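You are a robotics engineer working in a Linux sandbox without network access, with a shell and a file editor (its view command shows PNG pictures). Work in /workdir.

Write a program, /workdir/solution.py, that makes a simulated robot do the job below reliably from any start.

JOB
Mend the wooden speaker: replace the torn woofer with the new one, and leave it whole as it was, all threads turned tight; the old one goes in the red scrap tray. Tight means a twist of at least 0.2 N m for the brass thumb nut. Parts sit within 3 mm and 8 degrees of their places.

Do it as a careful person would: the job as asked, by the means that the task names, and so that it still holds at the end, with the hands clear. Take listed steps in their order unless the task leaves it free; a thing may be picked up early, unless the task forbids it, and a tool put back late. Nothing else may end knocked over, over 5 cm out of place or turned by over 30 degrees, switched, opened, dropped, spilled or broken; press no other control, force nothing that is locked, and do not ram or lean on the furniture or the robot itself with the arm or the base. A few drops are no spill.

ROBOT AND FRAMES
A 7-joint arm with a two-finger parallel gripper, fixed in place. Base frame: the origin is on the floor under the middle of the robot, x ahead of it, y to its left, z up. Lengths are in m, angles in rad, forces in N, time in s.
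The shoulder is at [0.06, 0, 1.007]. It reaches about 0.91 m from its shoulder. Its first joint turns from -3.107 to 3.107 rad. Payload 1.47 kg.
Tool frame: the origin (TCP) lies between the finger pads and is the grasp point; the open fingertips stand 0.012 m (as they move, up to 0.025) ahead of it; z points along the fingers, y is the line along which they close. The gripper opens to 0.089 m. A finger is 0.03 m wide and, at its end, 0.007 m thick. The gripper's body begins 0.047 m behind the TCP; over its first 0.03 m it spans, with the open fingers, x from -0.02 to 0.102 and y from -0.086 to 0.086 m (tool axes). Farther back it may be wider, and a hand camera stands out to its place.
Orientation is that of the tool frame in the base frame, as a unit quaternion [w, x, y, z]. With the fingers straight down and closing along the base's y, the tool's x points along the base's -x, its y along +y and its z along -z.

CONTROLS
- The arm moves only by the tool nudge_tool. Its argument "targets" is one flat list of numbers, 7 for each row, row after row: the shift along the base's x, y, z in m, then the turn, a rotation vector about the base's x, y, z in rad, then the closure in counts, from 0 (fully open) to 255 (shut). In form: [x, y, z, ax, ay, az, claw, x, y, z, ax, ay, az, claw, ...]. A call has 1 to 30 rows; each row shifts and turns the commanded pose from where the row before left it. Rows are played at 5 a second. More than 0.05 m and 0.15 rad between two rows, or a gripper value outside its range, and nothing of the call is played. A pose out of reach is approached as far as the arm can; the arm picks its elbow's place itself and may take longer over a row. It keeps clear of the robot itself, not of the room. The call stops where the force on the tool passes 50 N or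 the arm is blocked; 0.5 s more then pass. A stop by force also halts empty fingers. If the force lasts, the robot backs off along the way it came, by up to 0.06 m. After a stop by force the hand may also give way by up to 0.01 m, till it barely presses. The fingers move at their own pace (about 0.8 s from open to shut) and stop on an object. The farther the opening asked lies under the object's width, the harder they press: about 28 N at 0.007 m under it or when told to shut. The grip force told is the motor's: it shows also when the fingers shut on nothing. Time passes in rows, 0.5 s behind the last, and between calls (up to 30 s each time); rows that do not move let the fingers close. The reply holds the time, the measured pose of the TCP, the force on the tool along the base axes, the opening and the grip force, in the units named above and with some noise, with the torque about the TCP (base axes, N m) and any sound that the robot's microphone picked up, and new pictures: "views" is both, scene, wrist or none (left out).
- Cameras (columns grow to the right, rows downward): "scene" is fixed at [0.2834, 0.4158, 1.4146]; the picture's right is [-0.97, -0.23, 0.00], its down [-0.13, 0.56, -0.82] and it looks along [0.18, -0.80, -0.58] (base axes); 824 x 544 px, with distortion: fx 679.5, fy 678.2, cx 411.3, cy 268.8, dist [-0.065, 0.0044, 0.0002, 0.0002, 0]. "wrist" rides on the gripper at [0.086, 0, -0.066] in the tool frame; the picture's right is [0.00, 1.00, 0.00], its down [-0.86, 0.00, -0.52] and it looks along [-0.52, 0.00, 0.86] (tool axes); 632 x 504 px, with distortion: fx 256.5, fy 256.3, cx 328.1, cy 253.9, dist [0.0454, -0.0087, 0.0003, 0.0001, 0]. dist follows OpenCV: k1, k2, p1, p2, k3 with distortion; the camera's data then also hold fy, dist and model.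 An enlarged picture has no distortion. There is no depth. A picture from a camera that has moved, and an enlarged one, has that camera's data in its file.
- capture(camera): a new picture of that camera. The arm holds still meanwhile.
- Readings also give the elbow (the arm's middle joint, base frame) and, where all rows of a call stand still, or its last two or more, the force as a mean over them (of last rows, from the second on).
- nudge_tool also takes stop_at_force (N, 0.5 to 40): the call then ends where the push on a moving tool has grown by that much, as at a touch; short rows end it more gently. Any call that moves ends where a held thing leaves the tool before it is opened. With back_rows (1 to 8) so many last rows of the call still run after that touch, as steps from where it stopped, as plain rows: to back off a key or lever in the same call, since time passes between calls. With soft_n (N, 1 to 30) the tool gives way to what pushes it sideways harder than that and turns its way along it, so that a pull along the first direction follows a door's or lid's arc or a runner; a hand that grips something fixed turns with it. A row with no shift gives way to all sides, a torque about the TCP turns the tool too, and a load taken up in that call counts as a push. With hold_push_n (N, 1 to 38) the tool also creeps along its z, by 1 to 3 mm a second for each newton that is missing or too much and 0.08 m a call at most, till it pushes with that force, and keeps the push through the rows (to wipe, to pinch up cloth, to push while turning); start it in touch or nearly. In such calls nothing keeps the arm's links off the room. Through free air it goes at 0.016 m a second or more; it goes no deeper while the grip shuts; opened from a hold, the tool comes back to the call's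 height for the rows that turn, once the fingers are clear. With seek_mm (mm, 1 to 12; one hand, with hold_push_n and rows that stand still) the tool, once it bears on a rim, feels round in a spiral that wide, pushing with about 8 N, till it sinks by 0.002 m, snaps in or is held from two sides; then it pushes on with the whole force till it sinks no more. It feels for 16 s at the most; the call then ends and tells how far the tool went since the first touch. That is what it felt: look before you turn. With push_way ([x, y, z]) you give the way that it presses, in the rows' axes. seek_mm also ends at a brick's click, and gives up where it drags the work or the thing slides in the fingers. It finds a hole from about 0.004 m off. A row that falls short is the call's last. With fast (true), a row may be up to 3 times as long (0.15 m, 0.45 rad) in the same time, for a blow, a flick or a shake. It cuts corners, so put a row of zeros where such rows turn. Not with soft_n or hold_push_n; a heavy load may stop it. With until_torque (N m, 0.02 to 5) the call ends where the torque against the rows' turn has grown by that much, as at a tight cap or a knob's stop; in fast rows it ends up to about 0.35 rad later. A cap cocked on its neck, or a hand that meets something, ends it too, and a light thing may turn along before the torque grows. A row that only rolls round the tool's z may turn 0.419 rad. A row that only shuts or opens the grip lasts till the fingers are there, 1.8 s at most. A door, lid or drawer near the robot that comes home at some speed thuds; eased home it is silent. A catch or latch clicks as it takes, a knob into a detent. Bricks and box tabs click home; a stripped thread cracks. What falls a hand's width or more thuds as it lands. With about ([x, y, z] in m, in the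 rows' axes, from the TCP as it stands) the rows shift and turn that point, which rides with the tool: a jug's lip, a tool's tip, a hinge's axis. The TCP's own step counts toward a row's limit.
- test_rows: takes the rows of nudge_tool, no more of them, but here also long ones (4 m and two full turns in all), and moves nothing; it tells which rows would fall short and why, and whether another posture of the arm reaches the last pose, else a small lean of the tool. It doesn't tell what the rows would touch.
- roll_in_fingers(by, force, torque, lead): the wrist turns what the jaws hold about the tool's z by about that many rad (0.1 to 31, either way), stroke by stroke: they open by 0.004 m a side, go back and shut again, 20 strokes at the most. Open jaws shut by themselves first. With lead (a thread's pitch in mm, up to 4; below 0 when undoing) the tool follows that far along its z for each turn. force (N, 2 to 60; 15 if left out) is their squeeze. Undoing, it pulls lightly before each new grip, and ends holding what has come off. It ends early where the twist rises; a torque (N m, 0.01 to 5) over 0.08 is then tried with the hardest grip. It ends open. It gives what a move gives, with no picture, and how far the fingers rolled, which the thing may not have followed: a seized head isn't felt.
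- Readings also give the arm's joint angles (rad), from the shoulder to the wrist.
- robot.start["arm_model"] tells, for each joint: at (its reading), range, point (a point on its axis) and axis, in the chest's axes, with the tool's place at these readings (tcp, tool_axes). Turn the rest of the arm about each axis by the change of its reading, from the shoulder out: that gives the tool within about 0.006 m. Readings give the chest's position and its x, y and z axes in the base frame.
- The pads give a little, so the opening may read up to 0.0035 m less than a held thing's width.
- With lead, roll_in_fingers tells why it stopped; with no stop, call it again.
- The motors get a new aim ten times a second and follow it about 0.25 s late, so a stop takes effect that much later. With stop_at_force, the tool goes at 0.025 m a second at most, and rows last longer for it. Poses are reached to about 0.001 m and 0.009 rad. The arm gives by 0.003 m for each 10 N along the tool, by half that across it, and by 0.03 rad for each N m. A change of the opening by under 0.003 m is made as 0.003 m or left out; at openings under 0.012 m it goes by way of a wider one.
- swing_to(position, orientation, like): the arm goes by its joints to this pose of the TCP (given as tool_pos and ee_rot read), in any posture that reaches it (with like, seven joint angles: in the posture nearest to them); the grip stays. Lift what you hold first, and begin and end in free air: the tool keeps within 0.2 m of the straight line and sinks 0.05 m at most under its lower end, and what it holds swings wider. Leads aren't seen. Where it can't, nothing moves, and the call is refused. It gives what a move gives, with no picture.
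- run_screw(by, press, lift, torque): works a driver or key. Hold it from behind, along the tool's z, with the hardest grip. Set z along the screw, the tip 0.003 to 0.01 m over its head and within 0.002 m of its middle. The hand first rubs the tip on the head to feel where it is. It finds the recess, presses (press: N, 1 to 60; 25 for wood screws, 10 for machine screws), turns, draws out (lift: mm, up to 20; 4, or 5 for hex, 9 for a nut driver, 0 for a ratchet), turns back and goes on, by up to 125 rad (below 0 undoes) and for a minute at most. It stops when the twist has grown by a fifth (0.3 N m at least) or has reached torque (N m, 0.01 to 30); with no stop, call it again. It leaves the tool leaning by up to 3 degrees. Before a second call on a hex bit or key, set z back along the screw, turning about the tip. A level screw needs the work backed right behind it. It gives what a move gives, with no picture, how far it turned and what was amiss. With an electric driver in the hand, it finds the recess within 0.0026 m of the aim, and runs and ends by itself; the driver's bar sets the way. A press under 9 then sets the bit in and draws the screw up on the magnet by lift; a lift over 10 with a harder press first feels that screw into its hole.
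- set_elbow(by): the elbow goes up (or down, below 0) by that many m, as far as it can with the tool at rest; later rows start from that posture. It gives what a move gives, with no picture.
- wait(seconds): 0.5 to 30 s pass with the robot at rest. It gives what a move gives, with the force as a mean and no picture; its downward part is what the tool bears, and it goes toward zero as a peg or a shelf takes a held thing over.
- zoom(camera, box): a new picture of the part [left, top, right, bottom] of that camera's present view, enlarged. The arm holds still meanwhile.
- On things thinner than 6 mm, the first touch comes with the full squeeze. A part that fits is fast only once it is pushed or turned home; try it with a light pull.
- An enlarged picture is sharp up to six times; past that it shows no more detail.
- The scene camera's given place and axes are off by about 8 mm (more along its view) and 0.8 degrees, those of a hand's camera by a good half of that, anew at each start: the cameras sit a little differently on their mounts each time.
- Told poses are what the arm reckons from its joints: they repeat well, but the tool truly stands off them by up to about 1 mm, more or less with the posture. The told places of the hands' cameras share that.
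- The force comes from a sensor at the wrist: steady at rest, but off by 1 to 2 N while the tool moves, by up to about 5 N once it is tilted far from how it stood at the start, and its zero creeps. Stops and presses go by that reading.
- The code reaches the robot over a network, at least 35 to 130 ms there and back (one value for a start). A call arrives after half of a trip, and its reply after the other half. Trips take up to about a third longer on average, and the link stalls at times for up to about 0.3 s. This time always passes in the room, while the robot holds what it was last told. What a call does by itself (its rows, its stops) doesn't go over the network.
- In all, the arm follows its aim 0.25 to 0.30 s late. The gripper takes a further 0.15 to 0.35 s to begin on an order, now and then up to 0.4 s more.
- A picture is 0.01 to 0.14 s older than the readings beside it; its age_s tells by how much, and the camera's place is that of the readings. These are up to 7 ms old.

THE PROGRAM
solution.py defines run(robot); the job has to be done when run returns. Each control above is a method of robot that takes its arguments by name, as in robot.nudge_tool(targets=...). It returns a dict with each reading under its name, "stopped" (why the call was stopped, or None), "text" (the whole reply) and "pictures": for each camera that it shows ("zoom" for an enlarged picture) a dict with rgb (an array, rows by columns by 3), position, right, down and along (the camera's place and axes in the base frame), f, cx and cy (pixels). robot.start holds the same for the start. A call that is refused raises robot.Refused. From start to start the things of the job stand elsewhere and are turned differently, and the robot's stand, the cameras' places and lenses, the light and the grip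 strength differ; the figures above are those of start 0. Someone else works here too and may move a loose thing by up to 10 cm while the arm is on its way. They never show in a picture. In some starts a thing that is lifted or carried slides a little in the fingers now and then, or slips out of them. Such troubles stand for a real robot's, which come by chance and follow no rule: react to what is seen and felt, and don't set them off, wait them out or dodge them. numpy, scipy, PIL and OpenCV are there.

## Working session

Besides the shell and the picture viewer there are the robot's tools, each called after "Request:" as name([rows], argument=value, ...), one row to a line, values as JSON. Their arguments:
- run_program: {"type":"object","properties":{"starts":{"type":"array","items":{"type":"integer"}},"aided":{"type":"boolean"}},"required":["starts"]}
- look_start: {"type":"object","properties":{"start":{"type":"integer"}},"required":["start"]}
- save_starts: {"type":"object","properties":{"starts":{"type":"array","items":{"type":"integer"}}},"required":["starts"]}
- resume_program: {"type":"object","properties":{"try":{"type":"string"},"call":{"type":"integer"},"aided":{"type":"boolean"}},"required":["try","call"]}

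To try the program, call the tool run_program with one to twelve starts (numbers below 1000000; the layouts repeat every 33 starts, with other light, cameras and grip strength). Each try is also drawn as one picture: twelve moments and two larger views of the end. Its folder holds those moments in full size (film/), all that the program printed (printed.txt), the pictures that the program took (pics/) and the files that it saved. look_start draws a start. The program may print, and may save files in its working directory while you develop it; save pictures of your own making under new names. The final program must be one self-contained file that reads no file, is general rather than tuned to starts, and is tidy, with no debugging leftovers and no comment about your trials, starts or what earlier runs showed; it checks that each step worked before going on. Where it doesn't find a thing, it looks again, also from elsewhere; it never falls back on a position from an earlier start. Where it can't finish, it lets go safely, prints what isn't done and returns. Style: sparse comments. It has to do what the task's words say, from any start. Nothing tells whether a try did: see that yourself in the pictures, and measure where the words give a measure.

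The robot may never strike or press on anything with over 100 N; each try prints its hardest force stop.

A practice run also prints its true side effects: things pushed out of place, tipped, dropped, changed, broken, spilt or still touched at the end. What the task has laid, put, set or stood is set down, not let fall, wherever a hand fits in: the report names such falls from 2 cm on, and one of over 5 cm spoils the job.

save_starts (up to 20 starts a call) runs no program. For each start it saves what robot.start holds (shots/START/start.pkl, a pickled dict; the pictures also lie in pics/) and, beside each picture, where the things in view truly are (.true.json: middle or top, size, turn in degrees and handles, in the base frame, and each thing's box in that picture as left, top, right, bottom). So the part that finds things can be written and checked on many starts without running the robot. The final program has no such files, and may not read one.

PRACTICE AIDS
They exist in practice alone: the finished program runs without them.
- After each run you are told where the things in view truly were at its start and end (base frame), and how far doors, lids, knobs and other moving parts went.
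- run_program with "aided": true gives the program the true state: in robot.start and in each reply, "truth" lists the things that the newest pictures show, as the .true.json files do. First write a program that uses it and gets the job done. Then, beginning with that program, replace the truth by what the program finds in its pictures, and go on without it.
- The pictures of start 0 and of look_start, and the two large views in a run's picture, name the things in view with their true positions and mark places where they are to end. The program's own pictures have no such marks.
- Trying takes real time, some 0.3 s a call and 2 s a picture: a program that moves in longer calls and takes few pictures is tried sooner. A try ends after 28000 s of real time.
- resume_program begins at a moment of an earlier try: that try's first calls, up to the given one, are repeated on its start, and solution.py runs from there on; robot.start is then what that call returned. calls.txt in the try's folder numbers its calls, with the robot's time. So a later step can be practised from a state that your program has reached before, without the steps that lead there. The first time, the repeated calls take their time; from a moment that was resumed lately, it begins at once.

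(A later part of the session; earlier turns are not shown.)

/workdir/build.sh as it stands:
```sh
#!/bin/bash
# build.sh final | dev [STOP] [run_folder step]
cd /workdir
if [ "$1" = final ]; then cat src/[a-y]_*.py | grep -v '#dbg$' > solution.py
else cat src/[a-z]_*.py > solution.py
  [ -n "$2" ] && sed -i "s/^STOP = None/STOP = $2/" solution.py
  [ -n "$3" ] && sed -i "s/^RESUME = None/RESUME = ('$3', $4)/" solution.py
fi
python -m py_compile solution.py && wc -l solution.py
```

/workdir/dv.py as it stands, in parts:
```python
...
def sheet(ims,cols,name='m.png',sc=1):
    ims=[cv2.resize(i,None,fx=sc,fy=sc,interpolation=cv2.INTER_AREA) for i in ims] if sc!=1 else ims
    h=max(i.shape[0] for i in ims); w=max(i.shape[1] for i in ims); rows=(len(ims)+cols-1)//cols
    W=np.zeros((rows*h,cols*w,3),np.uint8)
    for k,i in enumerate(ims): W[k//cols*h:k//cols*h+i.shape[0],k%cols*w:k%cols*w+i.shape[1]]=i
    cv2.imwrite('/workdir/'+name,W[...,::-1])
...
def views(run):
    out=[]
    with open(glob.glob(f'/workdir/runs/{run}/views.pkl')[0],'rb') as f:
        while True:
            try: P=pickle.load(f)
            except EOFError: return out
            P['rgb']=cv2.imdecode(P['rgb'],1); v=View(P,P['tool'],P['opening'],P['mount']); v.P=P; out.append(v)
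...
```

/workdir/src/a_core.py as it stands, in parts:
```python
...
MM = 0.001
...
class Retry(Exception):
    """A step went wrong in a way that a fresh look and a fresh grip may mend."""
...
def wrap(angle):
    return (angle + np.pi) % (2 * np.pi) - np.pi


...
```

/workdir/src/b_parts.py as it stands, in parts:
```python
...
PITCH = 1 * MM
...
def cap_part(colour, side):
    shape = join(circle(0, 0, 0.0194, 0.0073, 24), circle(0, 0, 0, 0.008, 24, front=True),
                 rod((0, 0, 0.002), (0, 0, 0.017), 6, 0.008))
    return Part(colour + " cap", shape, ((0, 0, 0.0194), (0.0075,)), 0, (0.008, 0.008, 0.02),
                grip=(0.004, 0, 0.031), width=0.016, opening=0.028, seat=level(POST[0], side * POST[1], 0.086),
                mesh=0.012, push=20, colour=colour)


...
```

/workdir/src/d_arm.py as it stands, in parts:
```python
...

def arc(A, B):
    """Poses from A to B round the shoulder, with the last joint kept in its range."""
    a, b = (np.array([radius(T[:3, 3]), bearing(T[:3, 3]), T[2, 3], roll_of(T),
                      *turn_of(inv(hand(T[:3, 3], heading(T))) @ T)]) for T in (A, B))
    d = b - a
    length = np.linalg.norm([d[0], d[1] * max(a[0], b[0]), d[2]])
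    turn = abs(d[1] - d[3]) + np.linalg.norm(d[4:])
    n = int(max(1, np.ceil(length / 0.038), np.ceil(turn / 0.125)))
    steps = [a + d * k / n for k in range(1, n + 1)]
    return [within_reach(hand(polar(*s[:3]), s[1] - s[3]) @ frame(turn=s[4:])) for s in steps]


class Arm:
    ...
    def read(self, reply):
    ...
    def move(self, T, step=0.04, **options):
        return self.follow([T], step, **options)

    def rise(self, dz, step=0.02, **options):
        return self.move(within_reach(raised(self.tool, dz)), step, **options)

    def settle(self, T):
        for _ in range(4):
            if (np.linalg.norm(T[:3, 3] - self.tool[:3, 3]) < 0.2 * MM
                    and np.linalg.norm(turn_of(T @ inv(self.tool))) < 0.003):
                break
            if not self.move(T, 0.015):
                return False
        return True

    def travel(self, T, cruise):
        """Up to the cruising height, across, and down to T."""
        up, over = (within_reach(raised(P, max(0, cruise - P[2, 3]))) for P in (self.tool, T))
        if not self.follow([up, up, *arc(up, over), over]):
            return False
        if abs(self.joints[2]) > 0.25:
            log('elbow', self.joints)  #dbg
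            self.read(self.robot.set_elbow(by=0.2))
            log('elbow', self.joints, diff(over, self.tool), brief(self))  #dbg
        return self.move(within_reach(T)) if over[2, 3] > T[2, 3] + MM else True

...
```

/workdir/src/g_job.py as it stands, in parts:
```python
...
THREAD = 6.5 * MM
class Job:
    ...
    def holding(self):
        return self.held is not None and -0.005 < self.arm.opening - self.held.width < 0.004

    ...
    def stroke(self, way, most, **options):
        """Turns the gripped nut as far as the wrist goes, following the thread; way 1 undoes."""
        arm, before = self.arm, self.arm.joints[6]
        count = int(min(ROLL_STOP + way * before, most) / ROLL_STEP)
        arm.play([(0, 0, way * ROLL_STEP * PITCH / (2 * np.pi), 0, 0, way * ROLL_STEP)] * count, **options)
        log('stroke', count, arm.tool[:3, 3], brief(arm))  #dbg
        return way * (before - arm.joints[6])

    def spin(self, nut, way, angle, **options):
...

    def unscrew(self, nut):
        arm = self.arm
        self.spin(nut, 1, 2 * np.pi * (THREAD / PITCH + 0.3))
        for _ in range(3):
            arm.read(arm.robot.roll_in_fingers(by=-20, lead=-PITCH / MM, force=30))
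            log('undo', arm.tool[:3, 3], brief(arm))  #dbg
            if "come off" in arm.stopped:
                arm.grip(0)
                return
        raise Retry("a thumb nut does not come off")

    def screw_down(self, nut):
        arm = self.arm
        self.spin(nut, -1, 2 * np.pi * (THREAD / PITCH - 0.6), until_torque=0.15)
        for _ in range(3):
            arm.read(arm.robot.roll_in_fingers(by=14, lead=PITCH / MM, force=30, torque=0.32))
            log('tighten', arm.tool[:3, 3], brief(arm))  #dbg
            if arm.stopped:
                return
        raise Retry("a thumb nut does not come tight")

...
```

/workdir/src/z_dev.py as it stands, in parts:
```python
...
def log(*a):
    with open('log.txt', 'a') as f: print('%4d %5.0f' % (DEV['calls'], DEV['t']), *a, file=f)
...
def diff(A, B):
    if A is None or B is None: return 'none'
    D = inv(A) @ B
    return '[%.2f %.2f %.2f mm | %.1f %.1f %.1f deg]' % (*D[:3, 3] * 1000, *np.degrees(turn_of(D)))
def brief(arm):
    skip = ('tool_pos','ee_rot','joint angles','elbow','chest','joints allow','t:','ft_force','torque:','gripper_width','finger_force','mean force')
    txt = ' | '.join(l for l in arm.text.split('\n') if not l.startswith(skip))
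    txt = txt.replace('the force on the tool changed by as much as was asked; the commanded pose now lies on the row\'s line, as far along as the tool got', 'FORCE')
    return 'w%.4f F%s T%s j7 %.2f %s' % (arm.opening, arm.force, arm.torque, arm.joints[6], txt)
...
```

View /workdir/runs/016_start1/film.png

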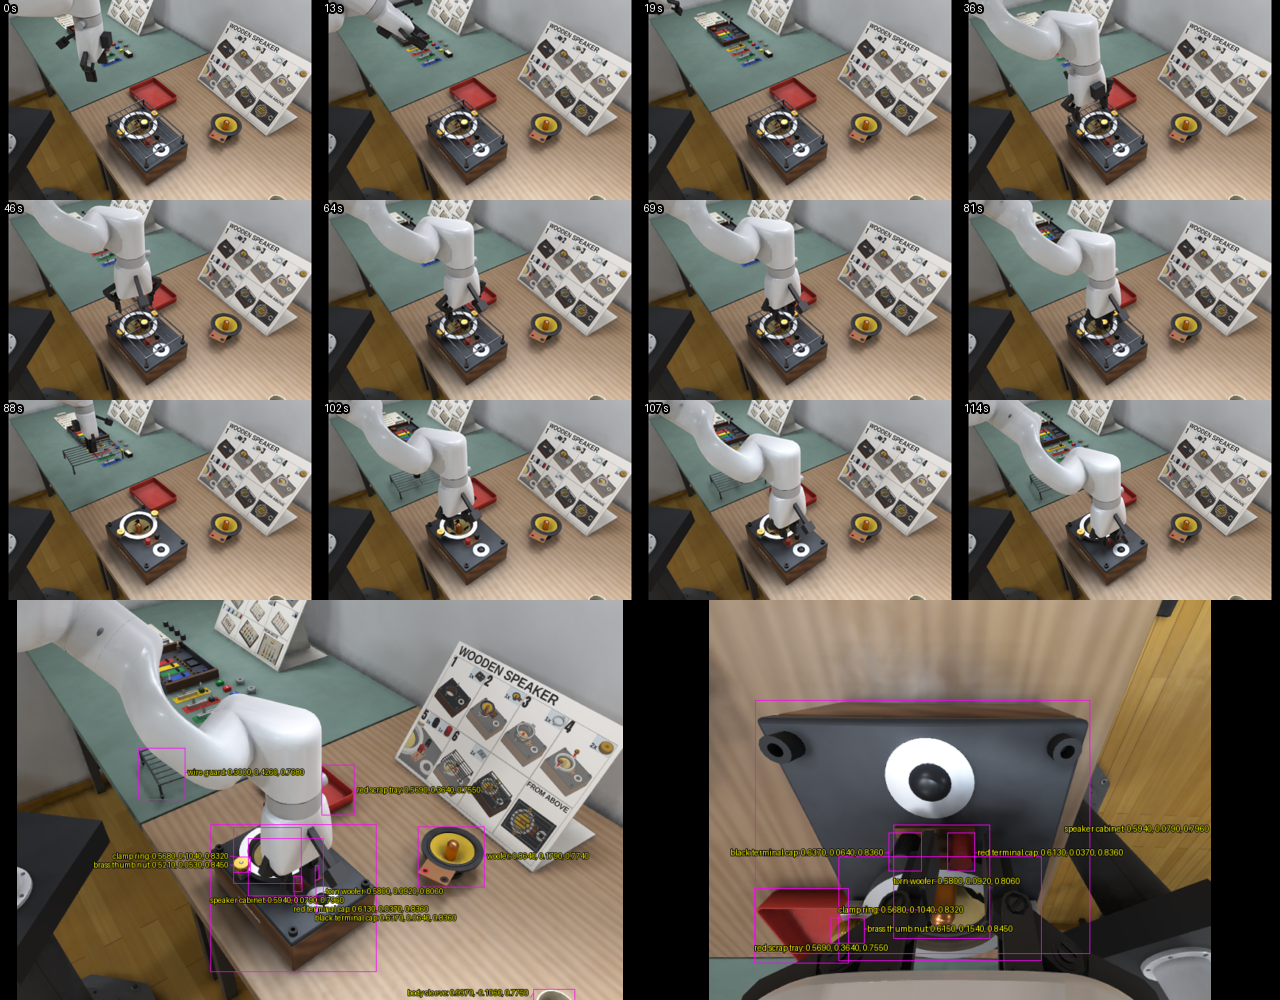

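```bash
cd /workdir && python - <<'EOF'
p='src/d_arm.py'; s=open(p).read()
s=s.replace('''def arc(A, B):
    """Poses from A to B round the shoulder, with the last joint kept in its range."""''','''def arc(A, B, last_joint):
    """Poses from A to B round the shoulder, with the last joint kept in its range."""''')
s=s.replace('''    d = b - a
''','''    a[3] = last_joint + wrap(a[3] - last_joint)
    d = b - a
''')
s=s.replace("*arc(up, over), over]","*arc(up, over, self.joints[6]), over]")
s=s.replace("if abs(self.joints[2]) > 0.25:","if abs(self.joints[4]) > 0.3:")
s=s.replace('''            if not self.move(T, 0.015):
                return False
''','''            log('   settle', diff(T, self.tool))  #dbg
            if not self.move(T, 0.015):
                return False
        log('   settled', diff(T, self.tool))  #dbg
''')
open(p,'w').write(s)
p='src/b_parts.py'; s=open(p).read()
s=s.replace("grip=(0.004, 0, 0.031), width=0.016, opening=0.028","grip=(0.004, 0, 0.032), width=0.016, opening=0.022")
open(p,'w').write(s)
p='src/g_job.py'; s=open(p).read()
a=s.index("    def unscrew(self, nut):"); b=s.index("    def screw_down")
s=s[:a]+'''    def unscrew(self, nut):
        arm, turns = self.arm, THREAD / PITCH + 0.5
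        for _ in range(4):
            self.spin(nut, 1, 2 * np.pi * turns)
            bottom = arm.tool
            if self.holding() and arm.rise(4 * MM, MM, stop_at_force=4):
                return
            log('still on', brief(arm))  #dbg
            arm.move(bottom)
            turns = 1.5
        raise Retry("a thumb nut does not come off")

'''+s[b:]
s=s.replace("log('stroke', count, arm.tool[:3, 3], brief(arm))","log('stroke', count, arm.tool[:3, 3] * 1000, brief(arm))")
s=s.replace("log('tighten', arm.tool[:3, 3], brief(arm))","log('tighten', arm.tool[:3, 3] * 1000, brief(arm))")
open(p,'w').write(s)
EOF
./build.sh dev None
```

```text
1244 solution.py
```

Request:
run_program(starts=[1,16,0,8], aided=true)

```text
start 1: the program ran to its end; ended at 1062 s after 484 calls; force stops 0; side effects: none; picture: runs/017_start1/film.png
truly, at the start (base frame, m): speaker cabinet middle [0.594, 0.079, 0.796], turned -43.0 degrees; woofer middle [0.864, 0.179, 0.774], turned -115.0 degrees; clamp ring middle [0.568, 0.104, 0.832], turned -43.0 degrees; brass thumb nut middle [0.521, 0.053, 0.845], turned -43.0 degrees; brass thumb nut middle [0.615, 0.154, 0.845], turned -43.0 degrees; red terminal cap middle [0.613, 0.037, 0.836], turned -43.0 degrees; black terminal cap middle [0.637, 0.064, 0.836], turned -43.0 degrees; wire guard middle [0.594, 0.079, 0.852], turned -43.0 degrees; torn woofer middle [0.58, 0.092, 0.806], turned -43.0 degrees; scrap tray top [0.569, 0.364, 0.744], turned -45.0 degrees; red scrap tray middle [0.569, 0.364, 0.755], turned -45.0 degrees
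truly, at the end (base frame, m): speaker cabinet middle [0.594, 0.079, 0.796], turned -43.0 degrees; woofer middle [0.58, 0.092, 0.807], turned -43.0 degrees; clamp ring middle [0.567, 0.104, 0.836], turned -43.0 degrees; brass thumb nut middle [0.52, 0.053, 0.854], turned 14.0 degrees; brass thumb nut middle [0.614, 0.154, 0.844], turned -106.0 degrees; red terminal cap middle [0.735, -0.071, 0.749], turned -50.0 degrees; black terminal cap middle [0.73, -0.16, 0.749], turned -60.0 degrees; wire guard middle [0.271, 0.401, 0.768], turned 40.0 degrees; torn woofer middle [0.57, 0.365, 0.778], turned -45.0 degrees; scrap tray top [0.569, 0.364, 0.744], turned -45.0 degrees; red scrap tray middle [0.569, 0.364, 0.755], turned -45.0 degrees
FAILED Retry('a thumb nut does not come tight')

start 16: the program ran to its end; ended at 1019 s after 479 calls; force stops 0; side effects: none; picture: runs/017_start16/film.png
truly, at the start (base frame, m): speaker cabinet middle [0.706, -0.045, 0.796], turned -27.0 degrees; woofer middle [0.802, 0.131, 0.774], turned 133.0 degrees; clamp ring middle [0.674, -0.029, 0.832], turned -27.0 degrees; brass thumb nut middle [0.643, -0.091, 0.845], turned -27.0 degrees; brass thumb nut middle [0.705, 0.032, 0.845], turned -27.0 degrees; red terminal cap middle [0.736, -0.081, 0.836], turned -27.0 degrees; black terminal cap middle [0.752, -0.048, 0.836], turned -27.0 degrees; wire guard middle [0.706, -0.045, 0.852], turned -27.0 degrees; torn woofer middle [0.689, -0.037, 0.806], turned -27.0 degrees; scrap tray top [0.64, 0.293, 0.744], turned -45.0 degrees; red scrap tray middle [0.64, 0.293, 0.755], turned -45.0 degrees; blue channel board middle [0.38, 0.54, 0.756], turned -45.0 degrees; green channel board middle [0.334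, 0.585, 0.756], turned -45.0 degrees; needle meter middle [0.449, 0.619, 0.751], turned -45.0 degrees
truly, at the end (base frame, m): speaker cabinet middle [0.708, -0.042, 0.796], turned -29.0 degrees; woofer middle [0.691, -0.033, 0.807], turned -30.0 degrees; clamp ring middle [0.677, -0.024, 0.833], turned -30.0 degrees; brass thumb nut middle [0.643, -0.085, 0.847], turned -9.0 degrees; brass thumb nut middle [0.711, 0.036, 0.845], turned 136.0 degrees; red terminal cap middle [0.23, 0.411, 0.749], turned 40.0 degrees; black terminal cap middle [0.176, 0.371, 0.749], turned 50.0 degrees; wire guard middle [0.341, 0.33, 0.768], turned 40.0 degrees; torn woofer middle [0.641, 0.294, 0.778], turned -45.0 degrees; scrap tray top [0.64, 0.293, 0.744], turned -45.0 degrees; red scrap tray middle [0.64, 0.293, 0.755], turned -45.0 degrees; body sleeve middle [1.068, -0.177, 0.775], turned -45.0 degrees
FAILED Retry('a thumb nut does not come tight')

start 0: the program ran to its end; ended at 906 s after 450 calls; force stops 0; side effects: none; picture: runs/017_start0/film.png
truly, at the start (base frame, m): speaker cabinet middle [0.344, -0.394, 0.796], turned -88.0 degrees; woofer middle [0.614, -0.434, 0.774], turned -86.0 degrees; clamp ring middle [0.343, -0.358, 0.832], turned -88.0 degrees; brass thumb nut middle [0.274, -0.36, 0.845], turned -88.0 degrees; brass thumb nut middle [0.412, -0.356, 0.845], turned -88.0 degrees; red terminal cap middle [0.327, -0.437, 0.836], turned -88.0 degrees; black terminal cap middle [0.363, -0.436, 0.836], turned -88.0 degrees; wire guard middle [0.344, -0.394, 0.852], turned -88.0 degrees; torn woofer middle [0.344, -0.375, 0.806], turned -88.0 degrees; scrap tray top [0.56, -0.145, 0.744], turned -90.0 degrees
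truly, at the end (base frame, m): speaker cabinet middle [0.344, -0.394, 0.796], turned -88.0 degrees; woofer middle [0.344, -0.375, 0.807], turned -88.0 degrees; clamp ring middle [0.343, -0.358, 0.836], turned -89.0 degrees; brass thumb nut middle [0.274, -0.36, 0.854], turned 26.0 degrees; brass thumb nut middle [0.412, -0.356, 0.845], turned 71.0 degrees; black terminal cap middle [0.5, -0.432, 0.749], turned -80.0 degrees; wire guard middle [0.386, 0.081, 0.768], turned -20.0 degrees; torn woofer middle [0.559, -0.144, 0.778], turned -90.0 degrees; scrap tray top [0.56, -0.145, 0.744], turned -90.0 degrees; red scrap tray middle [0.56, -0.145, 0.755], turned -90.0 degrees
FAILED Retry('a thumb nut does not come tight')

start 8: the program ran to its end; ended at 1002 s after 497 calls; force stops 0; side effects: sp cap red is still touched; picture: runs/017_start8/film.png
truly, at the start (base frame, m): speaker cabinet middle [0.674, 0.044, 0.796], turned -42.0 degrees; woofer middle [0.918, 0.083, 0.774], turned 162.0 degrees; clamp ring middle [0.647, 0.067, 0.832], turned -42.0 degrees; brass thumb nut middle [0.602, 0.016, 0.845], turned -42.0 degrees; brass thumb nut middle [0.693, 0.119, 0.845], turned -42.0 degrees; red terminal cap middle [0.694, 0.002, 0.836], turned -42.0 degrees; black terminal cap middle [0.718, 0.029, 0.836], turned -42.0 degrees; wire guard middle [0.674, 0.044, 0.852], turned -42.0 degrees; torn woofer middle [0.66, 0.056, 0.806], turned -42.0 degrees; scrap tray top [0.64, 0.364, 0.744], turned -45.0 degrees; blue channel board middle [0.38, 0.61, 0.756], turned -45.0 degrees; green channel board middle [0.334, 0.656, 0.756], turned -45.0 degrees; red scrap tray middle [0.64, 0.364, 0.755], turned -45.0 degrees; needle meter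 middle [0.449, 0.69, 0.751], turned -45.0 degrees
truly, at the end (base frame, m): speaker cabinet middle [0.674, 0.044, 0.796], turned -42.0 degrees; woofer middle [0.659, 0.055, 0.807], turned -41.0 degrees; clamp ring middle [0.646, 0.069, 0.836], turned -42.0 degrees; brass thumb nut middle [0.601, 0.016, 0.855], turned 68.0 degrees; brass thumb nut middle [0.693, 0.119, 0.844], turned 26.0 degrees; red terminal cap middle [0.71, 0.221, 0.75], turned 16.0 degrees; wire guard middle [0.339, 0.4, 0.768], turned 40.0 degrees; torn woofer middle [0.64, 0.364, 0.778], turned -45.0 degrees; scrap tray top [0.64, 0.364, 0.744], turned -45.0 degrees; red scrap tray middle [0.64, 0.364, 0.755], turned -45.0 degrees; speaker leaflet middle [0.979, 0.396, 0.873], turned -65.0 degrees
FAILED Retry('the fingers met something over the red cap')
```

```bash
cd /workdir; grep -m 22 'settle' runs/017_start0/log.txt | cut -c1-100;  sed -n '/== step 7/,$p' runs/017_start0/log.txt | grep -v 'settle \|elbow\|^  File\|^    \S' | cut -c1-250
```

```text
  32    62    settle [-0.04 0.38 0.41 mm | 0.0 -0.2 0.1 deg]
  33    63    settle [0.06 0.28 0.01 mm | 0.2 0.4 -0.0 deg]
  34    64    settle [-0.04 0.28 0.21 mm | 0.1 -0.1 -0.0 deg]
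  35    65    settle [-0.30 -1.03 -0.09 mm | 0.1 -0.1 -0.0 deg]
  36    65    settled [0.27 0.09 0.01 mm | -0.6 0.1 -0.0 deg]
  37    67    settle [0.16 0.48 0.11 mm | 0.1 -0.1 0.1 deg]
  38    68    settle [0.06 0.38 -0.09 mm | 0.1 -0.1 -0.3 deg]
  39    69    settle [-0.11 -0.53 -0.29 mm | 0.1 0.4 0.1 deg]
  40    70    settle [-0.04 0.58 -0.09 mm | 0.1 -0.1 0.1 deg]
  41    70    settled [-0.01 -0.72 -0.09 mm | 0.1 -0.1 -0.0 deg]
  57    97    settle [0.28 0.27 -0.69 mm | -0.2 -0.1 -0.2 deg]
  58    98    settle [-0.21 0.06 -0.49 mm | 0.1 0.1 0.1 deg]
  59    99    settle [-0.41 -0.15 1.01 mm | -0.0 0.2 0.1 deg]
  60   100    settle [0.79 -0.21 -0.09 mm | 0.1 0.1 0.1 deg]
  61   100    settled [-0.70 -0.35 0.31 mm | 0.0 -0.2 -0.2 deg]
  62   102    settle [0.48 0.38 -0.59 mm | 0.0 -0.2 -0.1 deg]
  63   103    settle [0.28 0.27 0.41 mm | 0.0 -0.2 -0.2 deg]
  64   104    settle [-0.02 0.27 -0.39 mm | 0.2 0.3 0.3 deg]
  65   105    settle [-0.30 -0.54 -0.19 mm | 0.0 -0.2 -0.0 deg]
  66   105    settled [0.17 0.47 0.51 mm | 0.0 -0.2 -0.0 deg]
  83   128    settle [-0.71 0.03 -0.19 mm | -0.1 -0.1 -0.2 deg]
  84   129    settle [-0.31 -0.16 -0.09 mm | 0.5 0.3 -0.3 deg]
 231   397 == step 7 scrap torn woofer
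 234   401 locate scrap tray (0.5597 -0.1438 0.7398 y90.0 t0.0) 0.82 [0.33 -0.26 -0.78 mm | 0.0 -0.0 -0.0 deg]
 237   406 cabinet [0.30 -0.21 0.09 mm | -0.0 0.0 -0.1 deg] 0.67 0.51
 237   406 inspect torn woofer [-0.12 0.01 -0.36 mm | 0.2 0.3 -0.1 deg] 0.72 true-est [ 0.1  -1.11 -0.06] yaw 0.5 tilt 0
 243   412    settled [0.27 -0.52 0.01 mm | 0.0 0.0 -0.2 deg]
 248   417    settled [0.35 0.29 0.41 mm | 0.0 -0.2 -0.1 deg]
 249   418 grasp torn woofer [0.36 -0.01 0.41 mm | 0.0 -0.2 -0.1 deg] 0.0 w0.0220 F[0.  0.3 0.5] T[-0.11  0.08 -0.06] j7 0.62 
 250   420 lift w0.0220 F[ 0.4  0.3 -3.3] T[0.   0.06 0.  ] j7 0.63 
 252   423 hold torn woofer [-0.06 0.00 -0.28 mm | -0.0 0.3 -0.1 deg] 0.7 true-est [-0.25 -0.93 -0.04] yaw 0.5 tilt 0
 255   427 hold torn woofer [0.26 -0.00 0.09 mm | 0.0 -0.2 -0.1 deg] 0.74 true-est [ 0.17 -0.44 -0.36] yaw 0.2 tilt 0
 257   432 lower [-0.35  0.57  0.22] w0.0220 F[ 0.4  0.6 -1.9] T[-0.03  0.06 -0.01] j7 1.40 stopped in row 6: FORCE
 259   434 == step 8 put_on new woofer
 262   439 locate new woofer (0.6136 -0.4170 0.7401 y-86.1 t0.0) 0.82 [-0.21 0.87 1.15 mm | 0.0 -0.0 0.9 deg]
 268   447    settled [-0.27 0.58 0.30 mm | 0.4 -0.1 -0.0 deg]
 273   452    settled [-0.70 -0.46 -0.40 mm | -0.2 -0.0 -0.0 deg]
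 274   453 grasp new woofer [-0.52 -0.14 -0.30 mm | -0.0 0.3 -0.0 deg] 0.0 w0.0220 F[-0.2  0.1  0.5] T[0.   0.02 0.  ] j7 0.90 
 275   453 hold new woofer [0.07 0.05 0.38 mm | -0.0 -0.0 -0.2 deg] 0.76 true-est [-0.88 -0.46 -0.89] yaw 0.3 tilt 0
 276   455 lift w0.0220 F[ 0.1  0.1 -3.8] T[ 0.02  0.03 -0.01] j7 0.90 
 283   464    settled [0.13 -0.51 0.33 mm | -0.0 -0.3 -0.1 deg]
 284   464 hold new woofer [-0.17 -0.05 -0.05 mm | -0.0 0.1 -0.1 deg] 0.7 true-est [-0.52 -0.36 -0.02] yaw 0.3 tilt 0
 284   464 cabinet [0.00 0.12 -0.28 mm | -0.0 -0.0 0.0 deg] 0.1 0.17
 288   467    settled [-0.09 0.80 -0.03 mm | 0.0 0.0 0.1 deg]
 290   472 lower [ 0.69 -0.34  0.13] w0.0220 F[ 0.4  0.4 -0.8] T[ 0.01 -0.07  0.03] j7 0.65 stopped in row 6: FORCE
 291   473 push [ 0.59 -0.34  0.13] w0.0220 F[-0.2  0.5 -1.7] T[ 0.04 -0.04  0.01] j7 0.65 stopped in row 4: FORCE
 296   478 inspect new woofer [-0.28 0.85 -0.40 mm | 0.0 0.3 -0.0 deg] 0.75 true-est [-0.87 -1.27 -0.01] yaw 0.4 tilt 0
 296   478 == step 9 put_on clamp ring
 299   483 locate clamp ring (0.3394 -0.1753 0.7396 y89.9 t0.0) 0.79 [0.27 -0.58 -0.41 mm | 0.0 -0.0 179.9 deg]
 305   490    settled [0.25 -0.17 0.20 mm | 0.2 0.3 -0.1 deg]
 310   495    settled [-0.15 -0.27 -0.20 mm | 0.1 -0.1 -0.1 deg]
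 311   496 grasp clamp ring [0.25 0.83 -0.30 mm | 0.1 -0.1 -0.1 deg] 0.0 w0.0156 F[0.5 0.1 0.6] T[ 0.06  0.03 -0.01] j7 -0.43 
 312   496 hold clamp ring [0.24 0.63 0.14 mm | -0.2 0.1 0.2 deg] 0.61 true-est [-0.07 -0.65 -0.14] yaw -0.1 tilt 0
 313   498 lift w0.0156 F[ 0.2  0.2 -1.4] T[0.07 0.03 0.  ] j7 -0.44 
 320   506    settled [-0.43 -0.99 -0.04 mm | -0.0 0.0 -0.2 deg]
 321   506 hold clamp ring [0.02 -0.04 -0.05 mm | -0.1 0.0 0.0 deg] 0.67 true-est [-0.3  -0.62 -0.  ] yaw 0.2 tilt 0
 321   506 cabinet [0.02 0.26 -0.37 mm | 0.0 -0.0 0.3 deg] 0.23 0.34
 325   509    settled [-0.18 -0.15 0.18 mm | -0.3 0.2 -0.2 deg]
 327   513 lower [ 0.12 -0.66  0.32] w0.0156 F[ 0.2 -0.1  0.5] T[ 0.07  0.1  -0.01] j7 -0.84 stopped in row 7: FORCE
 328   514 push [ 0.02 -0.46  0.32] w0.0156 F[0.1 0.5 0.6] T[ 0.06  0.1  -0.02] j7 -0.84 stopped in row 4: FORCE
 333   520 inspect clamp ring [0.13 -0.32 -0.13 mm | -0.2 0.0 -0.8 deg] 0.76 true-est [-0.27 -0.52  0.12] yaw 0.2 tilt 0
 333   520 == step 10 put_on thumb nut
 336   525 locate thumb nut (0.4996 -0.2942 0.7380 y0.0 t0.0) 0.81 [-0.85 -0.11 -1.97 mm | -0.0 -0.0 70.0 deg]
 342   532    settled [-0.68 -1.11 -0.20 mm | 0.2 -0.1 0.0 deg]
 347   537    settled [-0.44 -0.43 -0.10 mm | -0.4 -0.1 0.1 deg]
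 348   539 grasp thumb nut [-0.15 -0.35 -0.00 mm | -0.3 0.1 0.1 deg] 0.0 w0.0260 F[0.1 0.1 0. ] T[ 0.02  0.02 -0.01] j7 0.70 
 349   539 hold thumb nut [0.18 -0.10 -0.42 mm | -0.0 -0.2 -0.0 deg] 0.67 true-est [ 0.11 -1.67  0.42] yaw -62.0 tilt 0
 350   541 lift w0.0260 F[0. 0. 0.] T[ 0.02  0.   -0.01] j7 0.70 
 357   548    settled [-0.28 0.63 0.51 mm | 0.0 0.0 0.0 deg]
 358   548 hold thumb nut [0.28 0.00 -0.46 mm | -0.0 -0.2 -0.0 deg] 0.65 true-est [ 0.08 -0.58 -0.03] yaw -61.6 tilt 0
 358   548 cabinet [0.30 0.01 0.21 mm | 0.0 0.0 -0.0 deg] 0.55 0.48
 362   551    settled [-0.37 0.13 0.81 mm | 0.0 0.0 0.0 deg]
 364   554 lower [ 0.16  0.47 -0.71] w0.0260 F[0.1 0.2 0.4] T[0.11 0.03 0.02] j7 0.72 stopped in row 5: FORCE
 365   555 stroke 5 [ 413.2 -356.1  870.9] w0.0260 F[0.4 0.6 0.7] T[-0.04  0.03  0.01] j7 2.73 
 368   564 stroke 12 [ 412.7 -355.6  870.2] w0.0256 F[0.3 0.4 3.4] T[0.07 0.05 0.01] j7 2.33 
 371   572 stroke 12 [ 412.8 -355.5  868.9] w0.0260 F[0.6 0.4 0.5] T[-0.02  0.01  0.02] j7 2.33 
 374   581 stroke 13 [ 412.5 -355.7  867.5] w0.0252 F[-0.1  0.5  0.7] T[-0.02  0.01  0.02] j7 2.72 
 377   590 stroke 12 [ 412.6 -355.8  866.5] w0.0256 F[-1.   0.5  3.2] T[ 0.01 -0.03  0.03] j7 2.33 
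 380   598 stroke 12 [ 412.6 -355.8  865.3] w0.0256 F[0.  0.  0.3] T[ 0.04 -0.03 -0.03] j7 2.31 
 383   606 stroke 12 [ 413.1 -355.7  864.4] w0.0256 F[-0.4  0.1  3. ] T[0.05 0.05 0.03] j7 2.32 
 386   615 stroke 12 [ 412.8 -355.7  863.5] w0.0256 F[-0.2  0.1  3.2] T[0.01 0.   0.01] j7 2.32 
 389   621 stroke 1 [ 412.3 -356.3  863.7] w0.0256 F[-2.6 -0.5  3.5] T[0.06 0.   0.04] j7 -2.12 
 390   637    ! roll_in_fingers the twist at the wrist rose to the torque asked for
 390   637 tighten [ 412.9 -355.7  864. ] w0.0380 F[0.  0.  0.1] T[ 0.01  0.03 -0.01] j7 -0.30 fingers rolled: 2.81 | strokes: 3 | stopped: the twist at the wrist rose to the torque asked for
 395   644 inspect thumb nut [-0.06 -0.19 -1.62 mm | 0.0 -0.0 0.0 deg] 0.79 true-est [-0.36 -0.64  1.61] yaw 134.4 tilt 0
 395   644 == step 11 put_on thumb nut
 398   648 locate thumb nut (0.2893 -0.5748 0.7382 y0.0 t0.0) 0.87 [-0.03 -0.72 -1.80 mm | -0.0 -0.0 100.0 deg]
 404   656    settled [0.15 0.37 0.10 mm | -0.0 -0.3 -0.0 deg]
 409   661    settled [-0.20 -0.57 -0.20 mm | 0.0 -0.0 -0.0 deg]
 410   662 grasp thumb nut [-0.30 -0.55 -0.10 mm | 0.0 -0.0 -0.0 deg] 0.0 w0.0260 F[-0.1  0.5  0.3] T[-0.04  0.    0.  ] j7 0.46 
 411   662 hold thumb nut [0.22 -0.07 -0.08 mm | 0.0 -0.1 0.0 deg] 0.59 true-est [-0.7  -0.83  0.08] yaw -59.0 tilt 1
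 412   664 lift w0.0260 F[-0.5  0.2 -0.6] T[-0.01 -0.07  0.  ] j7 0.46 
 419   672    settled [0.23 0.10 0.01 mm | 0.2 0.1 0.0 deg]
 420   672 hold thumb nut [0.08 0.01 -0.33 mm | 0.0 -0.2 0.0 deg] 0.65 true-est [-0.61 -1.42  0.33] yaw -58.6 tilt 1
 420   672 cabinet [0.06 0.43 -0.09 mm | -0.0 0.0 -0.2 deg] 0.53 0.21
 424   675    settled [-0.87 0.27 -0.39 mm | -0.3 0.3 0.0 deg]
 425   676 lower [ 0.31 -0.33  7.69] w0.0260 F[-0.8  0.1  0.4] T[ 0.04 -0.06  0.  ] j7 0.52 stopped in row 2: FORCE
 426   678 stroke 5 [ 274.7 -359.4  879.2] w0.0260 F[0.1 0.  0.1] T[ 0.01 -0.01  0.01] j7 2.59 
 429   687 stroke 13 [ 274.7 -359.6  878.8] w0.0256 F[-1.6  0.   3.5] T[-0.03  0.05  0.  ] j7 2.61 
 432   696 stroke 13 [ 275.  -359.3  877.9] w0.0252 F[-2.1 -0.3  3.7] T[-0.01  0.04 -0.01] j7 2.61 
 435   704 stroke 13 [ 275.1 -359.5  876.4] w0.0260 F[-0.6 -0.6  2.7] T[-0.04 -0.04  0.01] j7 2.61 
 438   713 stroke 13 [ 274.8 -359.   875. ] w0.0260 F[-0.8 -0.9  3.1] T[-0.04  0.    0.  ] j7 2.61 
 441   722 stroke 13 [ 274.5 -358.6  872.2] w0.0252 F[-0.8 -0.8  1. ] T[-0.03  0.    0.  ] j7 2.60 
 444   731 stroke 13 [ 274.4 -358.9  871.1] w0.0256 F[-0.4 -0.3  0.1] T[ 0.03 -0.04 -0.02] j7 2.61 
 447   738 stroke 6 [ 274.4 -359.4  870.7] w0.0260 F[-0.1 -1.6  0.3] T[-0.02  0.02  0.  ] j7 -0.30 
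 448   791 tighten [ 274.4 -359.8  874.8] w0.0393 F[0.1 0.2 0.1] T[-0.02  0.02  0.  ] j7 1.16 fingers rolled: 13.998 | strokes: 6
 449   844 tighten [ 274.7 -359.3  876.4] w0.0384 F[ 0.   0.6 -0.1] T[-0.08  0.02  0.  ] j7 2.60 fingers rolled: 13.998 | strokes: 6
 450   906 tighten [ 274.2 -359.7  878.5] w0.0384 F[-0.1  0.1  0. ] T[ 0.01  0.01 -0.01] j7 0.90 fingers rolled: 13.998 | strokes: 6
 450   906 Traceback (most recent call last):
                                                               ~~~~^^^^^^^^
<run_path>.Retry: a thumb nut does not come tight
```

```bash
cd /workdir && cat > show.py <<'EOF'
from dv import *
import sys
V=views(sys.argv[1]); want=[int(a) for a in sys.argv[3:]]
ims=[]
for c in want:
    v=min(V,key=lambda v:abs(v.P['call']-c)); im=v.rgb.copy(); cv2.putText(im,str(v.P['call']),(5,25),0,.8,(0,255,0),2); ims.append(im)
    print(v.P['call'],[(x['name'],x.get('centre'),x.get('tilt')) for x in v.P['truth'] or [] if x['name'] in('clamp ring','brass thumb nut','woofer')])
sheet(ims,int(sys.argv[2]))
EOF
python show.py 017_start0 2 333 358 395 420; for s in 16 8 1; do echo == $s; sed -n '/== step 10/,$p' runs/017_start$s/log.txt | grep 'lower\|stroke\|tighten\|inspect\|!\|grasp\|locate' | cut -c1-220; done
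```

```text
333 [('woofer', [0.344, -0.375, 0.806], 0), ('clamp ring', [0.343, -0.358, 0.832], 0), ('brass thumb nut', [0.288, -0.576, 0.747], 0), ('brass thumb nut', [0.5, -0.296, 0.747], 0)]
358 [('woofer', [0.344, -0.375, 0.806], 0), ('clamp ring', [0.343, -0.358, 0.832], 0), ('brass thumb nut', [0.288, -0.576, 0.747], 0), ('brass thumb nut', [0.412, -0.356, 0.867], 0)]
395 [('woofer', [0.344, -0.375, 0.807], 0), ('clamp ring', [0.344, -0.359, 0.837], 5), ('brass thumb nut', [0.288, -0.576, 0.747], 0), ('brass thumb nut', [0.412, -0.356, 0.845], 0)]
420 [('woofer', [0.344, -0.375, 0.807], 0), ('clamp ring', [0.344, -0.359, 0.837], 5), ('brass thumb nut', [0.274, -0.361, 0.868], 1), ('brass thumb nut', [0.412, -0.356, 0.845], 0)]
== 16
 365   600 locate thumb nut (0.4350 0.1541 0.7384 y0.0 t0.0) 0.75 [0.46 -0.78 -1.62 mm | 0.0 -0.0 30.0 deg]
 377   614 grasp thumb nut [0.05 0.61 -0.20 mm | -0.5 -0.1 -0.1 deg] 0.0 w0.0252 F[ 0.3 -0.9  1.1] T[0.12 0.06 0.  ] j7 0.77 
 393   631 lower [-0.25  0.23 -1.  ] w0.0252 F[0.3 0.2 1.4] T[0.1  0.18 0.01] j7 0.61 stopped in row 5: FORCE
 394   633 stroke 5 [704.8  32.7 870.7] w0.0252 F[0.2 0.7 0.2] T[0.1  0.05 0.03] j7 2.52 
 397   641 stroke 11 [704.7  32.9 870.6] w0.0260 F[-0.6  2.2  2.8] T[0.13 0.08 0.02] j7 2.15 
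 400   650 stroke 12 [705.2  33.4 869.2] w0.0252 F[-0.2  1.5  2.6] T[ 0.13  0.14 -0.02] j7 2.13 
 403   658 stroke 12 [705.   33.3 868. ] w0.0260 F[-0.5  2.1  2.5] T[ 0.08  0.09 -0.03] j7 2.14 
 406   667 stroke 12 [704.9  33.2 866.8] w0.0252 F[-2.   2.3  2.8] T[ 0.08 -0.05  0.02] j7 2.15 
 409   676 stroke 12 [705.1  33.1 865.1] w0.0260 F[0.  2.3 0.8] T[0.03 0.07 0.02] j7 2.13 
 412   684 stroke 12 [705.2  33.3 863.5] w0.0252 F[-0.9  1.8  0.8] T[ 0.05  0.09 -0.02] j7 2.14 
 415   692 stroke 12 [705.1  33.2 862.8] w0.0260 F[-1.1  2.   0.6] T[ 0.08  0.08 -0.02] j7 2.13 
 418   700    ! nudge_tool stopped in row 6: the torque grew by the amount asked; the commanded pose is now the measured one
 418   700 stroke 7 [704.3  32.8 863. ] w0.0252 F[ 0.9 -0.7  1.4] T[ 0.17  0.1  -0.04] j7 -0.40 stopped in row 6: the torque grew by the amount asked; the commanded pose is now the measured one
 419   727    ! roll_in_fingers the twist at the wrist rose to the torque asked for
 419   727 tighten [704.5  33.1 863. ] w0.0384 F[ 0.4 -0.5  0.5] T[0.08 0.06 0.01] j7 -0.02 fingers rolled: 3.543 | strokes: 4 | stopped: the twist at the wrist rose to the torque asked for
 424   733 inspect thumb nut [-0.02 -0.17 0.33 mm | 0.0 -0.0 0.0 deg] 0.4 true-est [ 0.09 -0.65 -1.34] yaw 147.9 tilt 0
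 427   737 locate thumb nut (0.4729 0.2247 0.7380 y0.0 t0.0) 0.81 [-1.61 -1.32 -1.99 mm | -0.0 -0.0 30.0 deg]
 439   750 grasp thumb nut [-0.13 0.26 0.10 mm | 0.2 -0.2 0.1 deg] 0.0 w0.0260 F[ 0.3 -0.6  0.7] T[0.1  0.03 0.  ] j7 1.12 
 454   766 lower [-0.37 -0.23  5.5 ] w0.0260 F[ 0.3 -0.7  0.5] T[0.12 0.05 0.01] j7 0.34 stopped in row 2: FORCE
 455   768 stroke 6 [642.3 -90.6 877.6] w0.0260 F[1.5 0.  2.7] T[0.12 0.01 0.  ] j7 2.67 
 458   777 stroke 12 [641.8 -90.8 877.5] w0.0260 F[-0.4  0.7  4.7] T[0.17 0.08 0.01] j7 2.28 
 461   785 stroke 12 [642.5 -90.5 874.8] w0.0252 F[ 1.2 -0.8  2.8] T[ 0.14 -0.03  0.02] j7 2.28 
 464   794 stroke 12 [641.7 -90.6 872.4] w0.0260 F[ 0.7 -0.3  0.6] T[0.13 0.   0.01] j7 2.28 
 467   802 stroke 12 [642.  -90.6 871.7] w0.0252 F[ 0.9 -0.2  1. ] T[ 0.13 -0.01  0.01] j7 2.28 
 470   810 stroke 12 [642.1 -90.  870.8] w0.0260 F[1.4 0.4 1.7] T[0.13 0.07 0.01] j7 2.28 
 473   818 stroke 12 [641.9 -90.1 869.1] w0.0252 F[1.8 0.4 2.1] T[0.12 0.03 0.02] j7 2.28 
 476   825    ! nudge_tool stopped in row 4: the torque grew by the amount asked; the commanded pose is now the measured one
 476   825 stroke 12 [639.6 -91.6 867.6] w0.0252 F[ 8.4 -2.6  1.1] T[ 0.02  0.06 -0.14] j7 -1.68 stopped in row 4: the torque grew by the amount asked; the commanded pose is now the measured one
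 477   892 tighten [643.7 -85.  867.8] w0.0864 F[ 0.3 -0.7  0.6] T[0.1  0.03 0.01] j7 2.59 fingers rolled: 13.998 | strokes: 5
 478   954 tighten [642.9 -84.7 865.8] w0.0380 F[ 0.1 -0.8  0.5] T[0.13 0.01 0.01] j7 3.06 fingers rolled: 10.996 | strokes: 6
 479  1019 tighten [643.2 -83.7 866.1] w0.0380 F[ 0.1 -0.7  0.7] T[0.11 0.01 0.01] j7 1.11 fingers rolled: 11.24 | strokes: 6
== 8
 365   602 locate thumb nut (0.4214 0.2652 0.7384 y0.0 t0.0) 0.9 [0.96 1.00 -1.63 mm | -0.0 0.0 40.0 deg]
 377   617 grasp thumb nut [0.42 -0.68 0.60 mm | 0.4 -0.5 -0.4 deg] 0.0 w0.0256 F[ 0.4 -0.1  0.1] T[ 0.01  0.06 -0.03] j7 -2.04 
 393   634 lower [ 0.61  0.06 -0.81] w0.0256 F[ 0.4 -0.5 -0.2] T[ 0.05  0.05 -0.01] j7 -2.12 stopped in row 6: FORCE
 394   636 stroke 11 [693.2 119.8 869.5] w0.0256 F[ 0.3  1.3 -0.5] T[0.11 0.11 0.  ] j7 2.13 
 397   645 stroke 12 [692.7 119.4 868.8] w0.0256 F[ 1.  -0.1  0.1] T[ 0.04  0.1  -0.03] j7 2.13 
 400   654 stroke 12 [692.9 119.4 867.8] w0.0256 F[ 0.2 -0.3  0.3] T[ 0.15  0.09 -0.05] j7 2.13 
 403   662 stroke 12 [692.5 119.  866.5] w0.0256 F[ 0.5 -0.7  0. ] T[ 0.05  0.07 -0.01] j7 2.13 
 406   670 stroke 11 [692.8 119.5 865.9] w0.0259 F[0.5 0.  2.5] T[ 0.06  0.08 -0.05] j7 2.12 
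 409   678 stroke 11 [692.5 119.2 864.5] w0.0256 F[ 0.1 -0.3  2.3] T[ 0.07  0.1  -0.05] j7 2.12 
 412   686 stroke 11 [692.8 119.5 863.7] w0.0253 F[-1.4  0.   2.2] T[ 0.03  0.08 -0.05] j7 2.12 
 415   695 stroke 11 [692.6 119.1 863.6] w0.0256 F[-3.6 -0.7  4.7] T[0.09 0.1  0.01] j7 2.13 
 418   702 stroke 4 [692.5 118.1 863.2] w0.0256 F[-2.  -1.6  4.7] T[0.03 0.11 0.05] j7 -0.94 
 419   703 stroke 1 [692.2 118.5 863.3] w0.0253 F[-1.  -1.4  4.2] T[-0.03  0.1   0.1 ] j7 -0.56 
 420   722    ! roll_in_fingers the twist at the wrist rose to the torque asked for
 420   722 tighten [693.4 118.9 863.8] w0.0381 F[ 0.5 -0.7 -0.1] T[ 0.1   0.07 -0.03] j7 0.79 fingers rolled: 2.321 | strokes: 3 | stopped: the twist at the wrist rose to the torque asked for
 425   732 inspect thumb nut [-0.10 0.09 -2.01 mm | -0.0 -0.0 -0.0 deg] 0.75 true-est [-0.2  0.2  1. ] yaw 78.7 tilt 0
 429   738 locate thumb nut (0.4891 0.4752 0.7385 y0.0 t0.0) 0.91 [-0.54 0.78 -1.54 mm | 0.0 0.0 -40.0 deg]
 441   752 grasp thumb nut [-0.32 0.35 0.50 mm | 0.0 0.1 0.0 deg] 0.0 w0.0253 F[ 0.4 -0.8  0.3] T[ 0.08  0.06 -0.04] j7 -2.13 
 457   769 lower [ 0.06 -0.22  5.69] w0.0253 F[0.7 0.3 1.8] T[ 0.02  0.11 -0.03] j7 -2.37 stopped in row 3: FORCE
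 458   772 stroke 12 [601.5  15.4 877.1] w0.0253 F[0.9 0.3 2.3] T[ 0.02  0.07 -0.03] j7 2.40 
 461   781 stroke 12 [601.3  15.4 875.8] w0.0259 F[0.5 1.2 2.9] T[ 0.06  0.13 -0.02] j7 2.40 
 464   790 stroke 12 [601.3  15.  873.2] w0.0248 F[0.3 2.9 1.9] T[ 0.1   0.12 -0.03] j7 2.40 
 467   799 stroke 12 [601.9  16.1 872.3] w0.0259 F[1.4 2.2 2.2] T[ 0.1   0.09 -0.02] j7 2.40 
 470   808 stroke 12 [602.2  15.8 871.4] w0.0253 F[1.1 1.3 2.8] T[ 0.07  0.11 -0.04] j7 2.40 
 473   817 stroke 12 [601.9  15.7 870.8] w0.0259 F[1.8 2.8 3.4] T[ 0.06  0.04 -0.01] j7 2.40 
 476   827 stroke 12 [601.4  15.6 869.3] w0.0253 F[-0.9  4.5  4.3] T[ 0.17  0.2  -0.03] j7 2.41 
 479   834    ! nudge_tool stopped in row 3: the torque grew by the amount asked; the commanded pose is now the measured one
 479   834 stroke 9 [600.9  16.6 870.4] w0.0259 F[ 1.6 -0.6  3.1] T[ 0.07  0.13 -0.03] j7 -2.04 stopped in row 3: the torque grew by the amount asked; the commanded pose is now the measured one
 480   878 tighten [601.1  15.8 875.8] w0.0387 F[ 0.7 -0.6 -0.4] T[ 0.07  0.1  -0.03] j7 2.34 fingers rolled: 13.998 | strokes: 5
 481   940 tighten [601.8  15.1 881.9] w0.0397 F[ 0.8 -0.3 -0.4] T[ 0.04  0.11 -0.03] j7 0.68 fingers rolled: 13.998 | strokes: 6
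 482   971    ! roll_in_fingers the grip shut on nothing
 482   971 tighten [602.6  11.1 889.2] w0.0000 F[ 0.7 -0.4 -0.4] T[ 0.04  0.1  -0.03] j7 0.05 fingers rolled: 5.585 | strokes: 3 | stopped: the grip shut on nothing
 487   981 inspect thumb nut [-0.01 0.06 -2.50 mm | -0.0 -0.0 0.0 deg] 0.09 true-est [-0.44  0.32 12.49] yaw 109.7 tilt 4
 490   988 locate red cap (0.7040 0.2181 0.7398 y0.0 t0.0) 0.52 [-6.10 1.38 -0.17 mm | -0.0 -0.0 -30.0 deg]
    self.grasp(part, grip)
  File "solution.py", line 974, in grasp
== 1
 372   632 locate thumb nut (0.6689 0.2351 0.7381 y0.0 t0.0) 0.86 [-1.05 -0.24 -1.89 mm | 0.0 -0.0 20.0 deg]
 384   647 grasp thumb nut [0.31 0.07 0.00 mm | 0.1 0.1 0.1 deg] 0.0 w0.0258 F[-0.5 -0.3  0.2] T[ 0.04 -0.04 -0.03] j7 -0.59 
 400   666 lower [-0.15 -0.19 -1.5 ] w0.0251 F[-0.4  0.   0.2] T[ 0.05 -0.04  0.  ] j7 -2.17 stopped in row 6: FORCE
 401   669 stroke 12 [614.3 154.  869.7] w0.0251 F[-0.5  2.  -0.6] T[ 0.06 -0.04 -0.02] j7 2.45 
 404   678 stroke 12 [614.3 154.3 868.6] w0.0258 F[-1.1  1.7  0.1] T[ 0.08 -0.03 -0.02] j7 2.45 
 407   687 stroke 12 [615.  154.5 867.8] w0.0251 F[0.2 1.7 0.1] T[ 0.1  -0.17 -0.01] j7 2.46 
 410   696 stroke 12 [614.4 154.1 866.1] w0.0258 F[-1.2  2.1  0.1] T[ 0.04 -0.01 -0.04] j7 2.46 
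 413   705 stroke 12 [614.9 154.6 865.2] w0.0251 F[-0.6  2.   0.3] T[0.04 0.04 0.01] j7 2.45 
 416   714 stroke 12 [614.8 154.3 864. ] w0.0258 F[-1.   1.8  0.1] T[ 0.   -0.01 -0.03] j7 2.46 
 419   722 stroke 12 [614.  154.  863.5] w0.0251 F[-1.3  1.3  1.9] T[0.07 0.02 0.01] j7 2.46 
 422   732    ! nudge_tool stopped in row 10: the torque grew by the amount asked; the commanded pose is now the measured one
 422   732 stroke 11 [614.1 154.3 863.6] w0.0258 F[ 0.4 -0.5  1. ] T[ 0.02  0.03 -0.05] j7 1.44 stopped in row 10: the torque grew by the amount asked; the commanded pose is now the measured one
 423   758    ! roll_in_fingers the twist at the wrist rose to the torque asked for
 423   758 tighten [614.1 154.  863.8] w0.0391 F[-0.3 -0.2  0.1] T[ 0.02 -0.04 -0.01] j7 0.65 fingers rolled: 2.094 | strokes: 4 | stopped: the twist at the wrist rose to the torque asked for
 428   768 inspect thumb nut [-0.03 -0.28 -1.44 mm | 0.0 -0.0 0.0 deg] 0.67 true-est [-0.36  0.31  1.44] yaw -63.2 tilt 0
 433   779 locate thumb nut (0.6787 -0.1198 0.7388 y0.0 t0.0) 0.92 [-0.81 -1.04 -1.22 mm | -0.0 -0.0 60.0 deg]
 446   795 grasp thumb nut [-0.43 -0.49 0.80 mm | -0.1 0.1 0.3 deg] 0.0 w0.0258 F[-0.4 -0.2  0.2] T[ 0.01 -0.04 -0.02] j7 0.74 
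 462   817 lower [ 0.35 -0.1   9.9 ] w0.0258 F[-1.4 -1.1  0.4] T[ 0.01 -0.01 -0.01] j7 -2.26 stopped in row 2: FORCE
 463   820 stroke 12 [521.7  52.7 880.9] w0.0258 F[-1.1 -0.8  2.8] T[ 0.   -0.01  0.  ] j7 2.70 
 466   829 stroke 13 [521.2  52.6 879.3] w0.0255 F[-1.5 -1.   2.5] T[ 0.14 -0.1  -0.02] j7 2.70 
 469   839 stroke 13 [521.4  52.7 878.5] w0.0251 F[-0.3 -0.6  2.8] T[ 0.04  0.   -0.01] j7 2.69 
 472   848 stroke 13 [521.7  52.8 877.6] w0.0258 F[-0.8 -0.9  3.6] T[-0.02 -0.01 -0.01] j7 2.70 
 475   857 stroke 13 [521.7  52.6 876.2] w0.0258 F[-0.4 -0.6  2.6] T[ 0.01 -0.03 -0.01] j7 2.69 
 478   866 stroke 13 [521.5  52.6 874.3] w0.0251 F[-1.2 -0.8  2.4] T[0.01 0.   0.  ] j7 2.69 
 481   875 stroke 12 [521.7  52.8 873.1] w0.0251 F[-0.9 -0.8  2.5] T[-0.01 -0.03 -0.03] j7 2.28 
 482   938 tighten [520.8  52.1 878. ] w0.0384 F[-0.5 -0.6  0.2] T[ 0.07 -0.04 -0.02] j7 0.58 fingers rolled: 13.998 | strokes: 6
 483   992 tighten [520.7  51.7 883.6] w0.0384 F[-0.5 -0.2  0. ] T[ 0.01 -0.05 -0.02] j7 2.02 fingers rolled: 13.998 | strokes: 6
 484  1062 tighten [520.3  53.  884.8] w0.0384 F[-0.4 -0.2  0.2] T[ 0.02 -0.04 -0.03] j7 2.73 fingers rolled: 13.265 | strokes: 5
```

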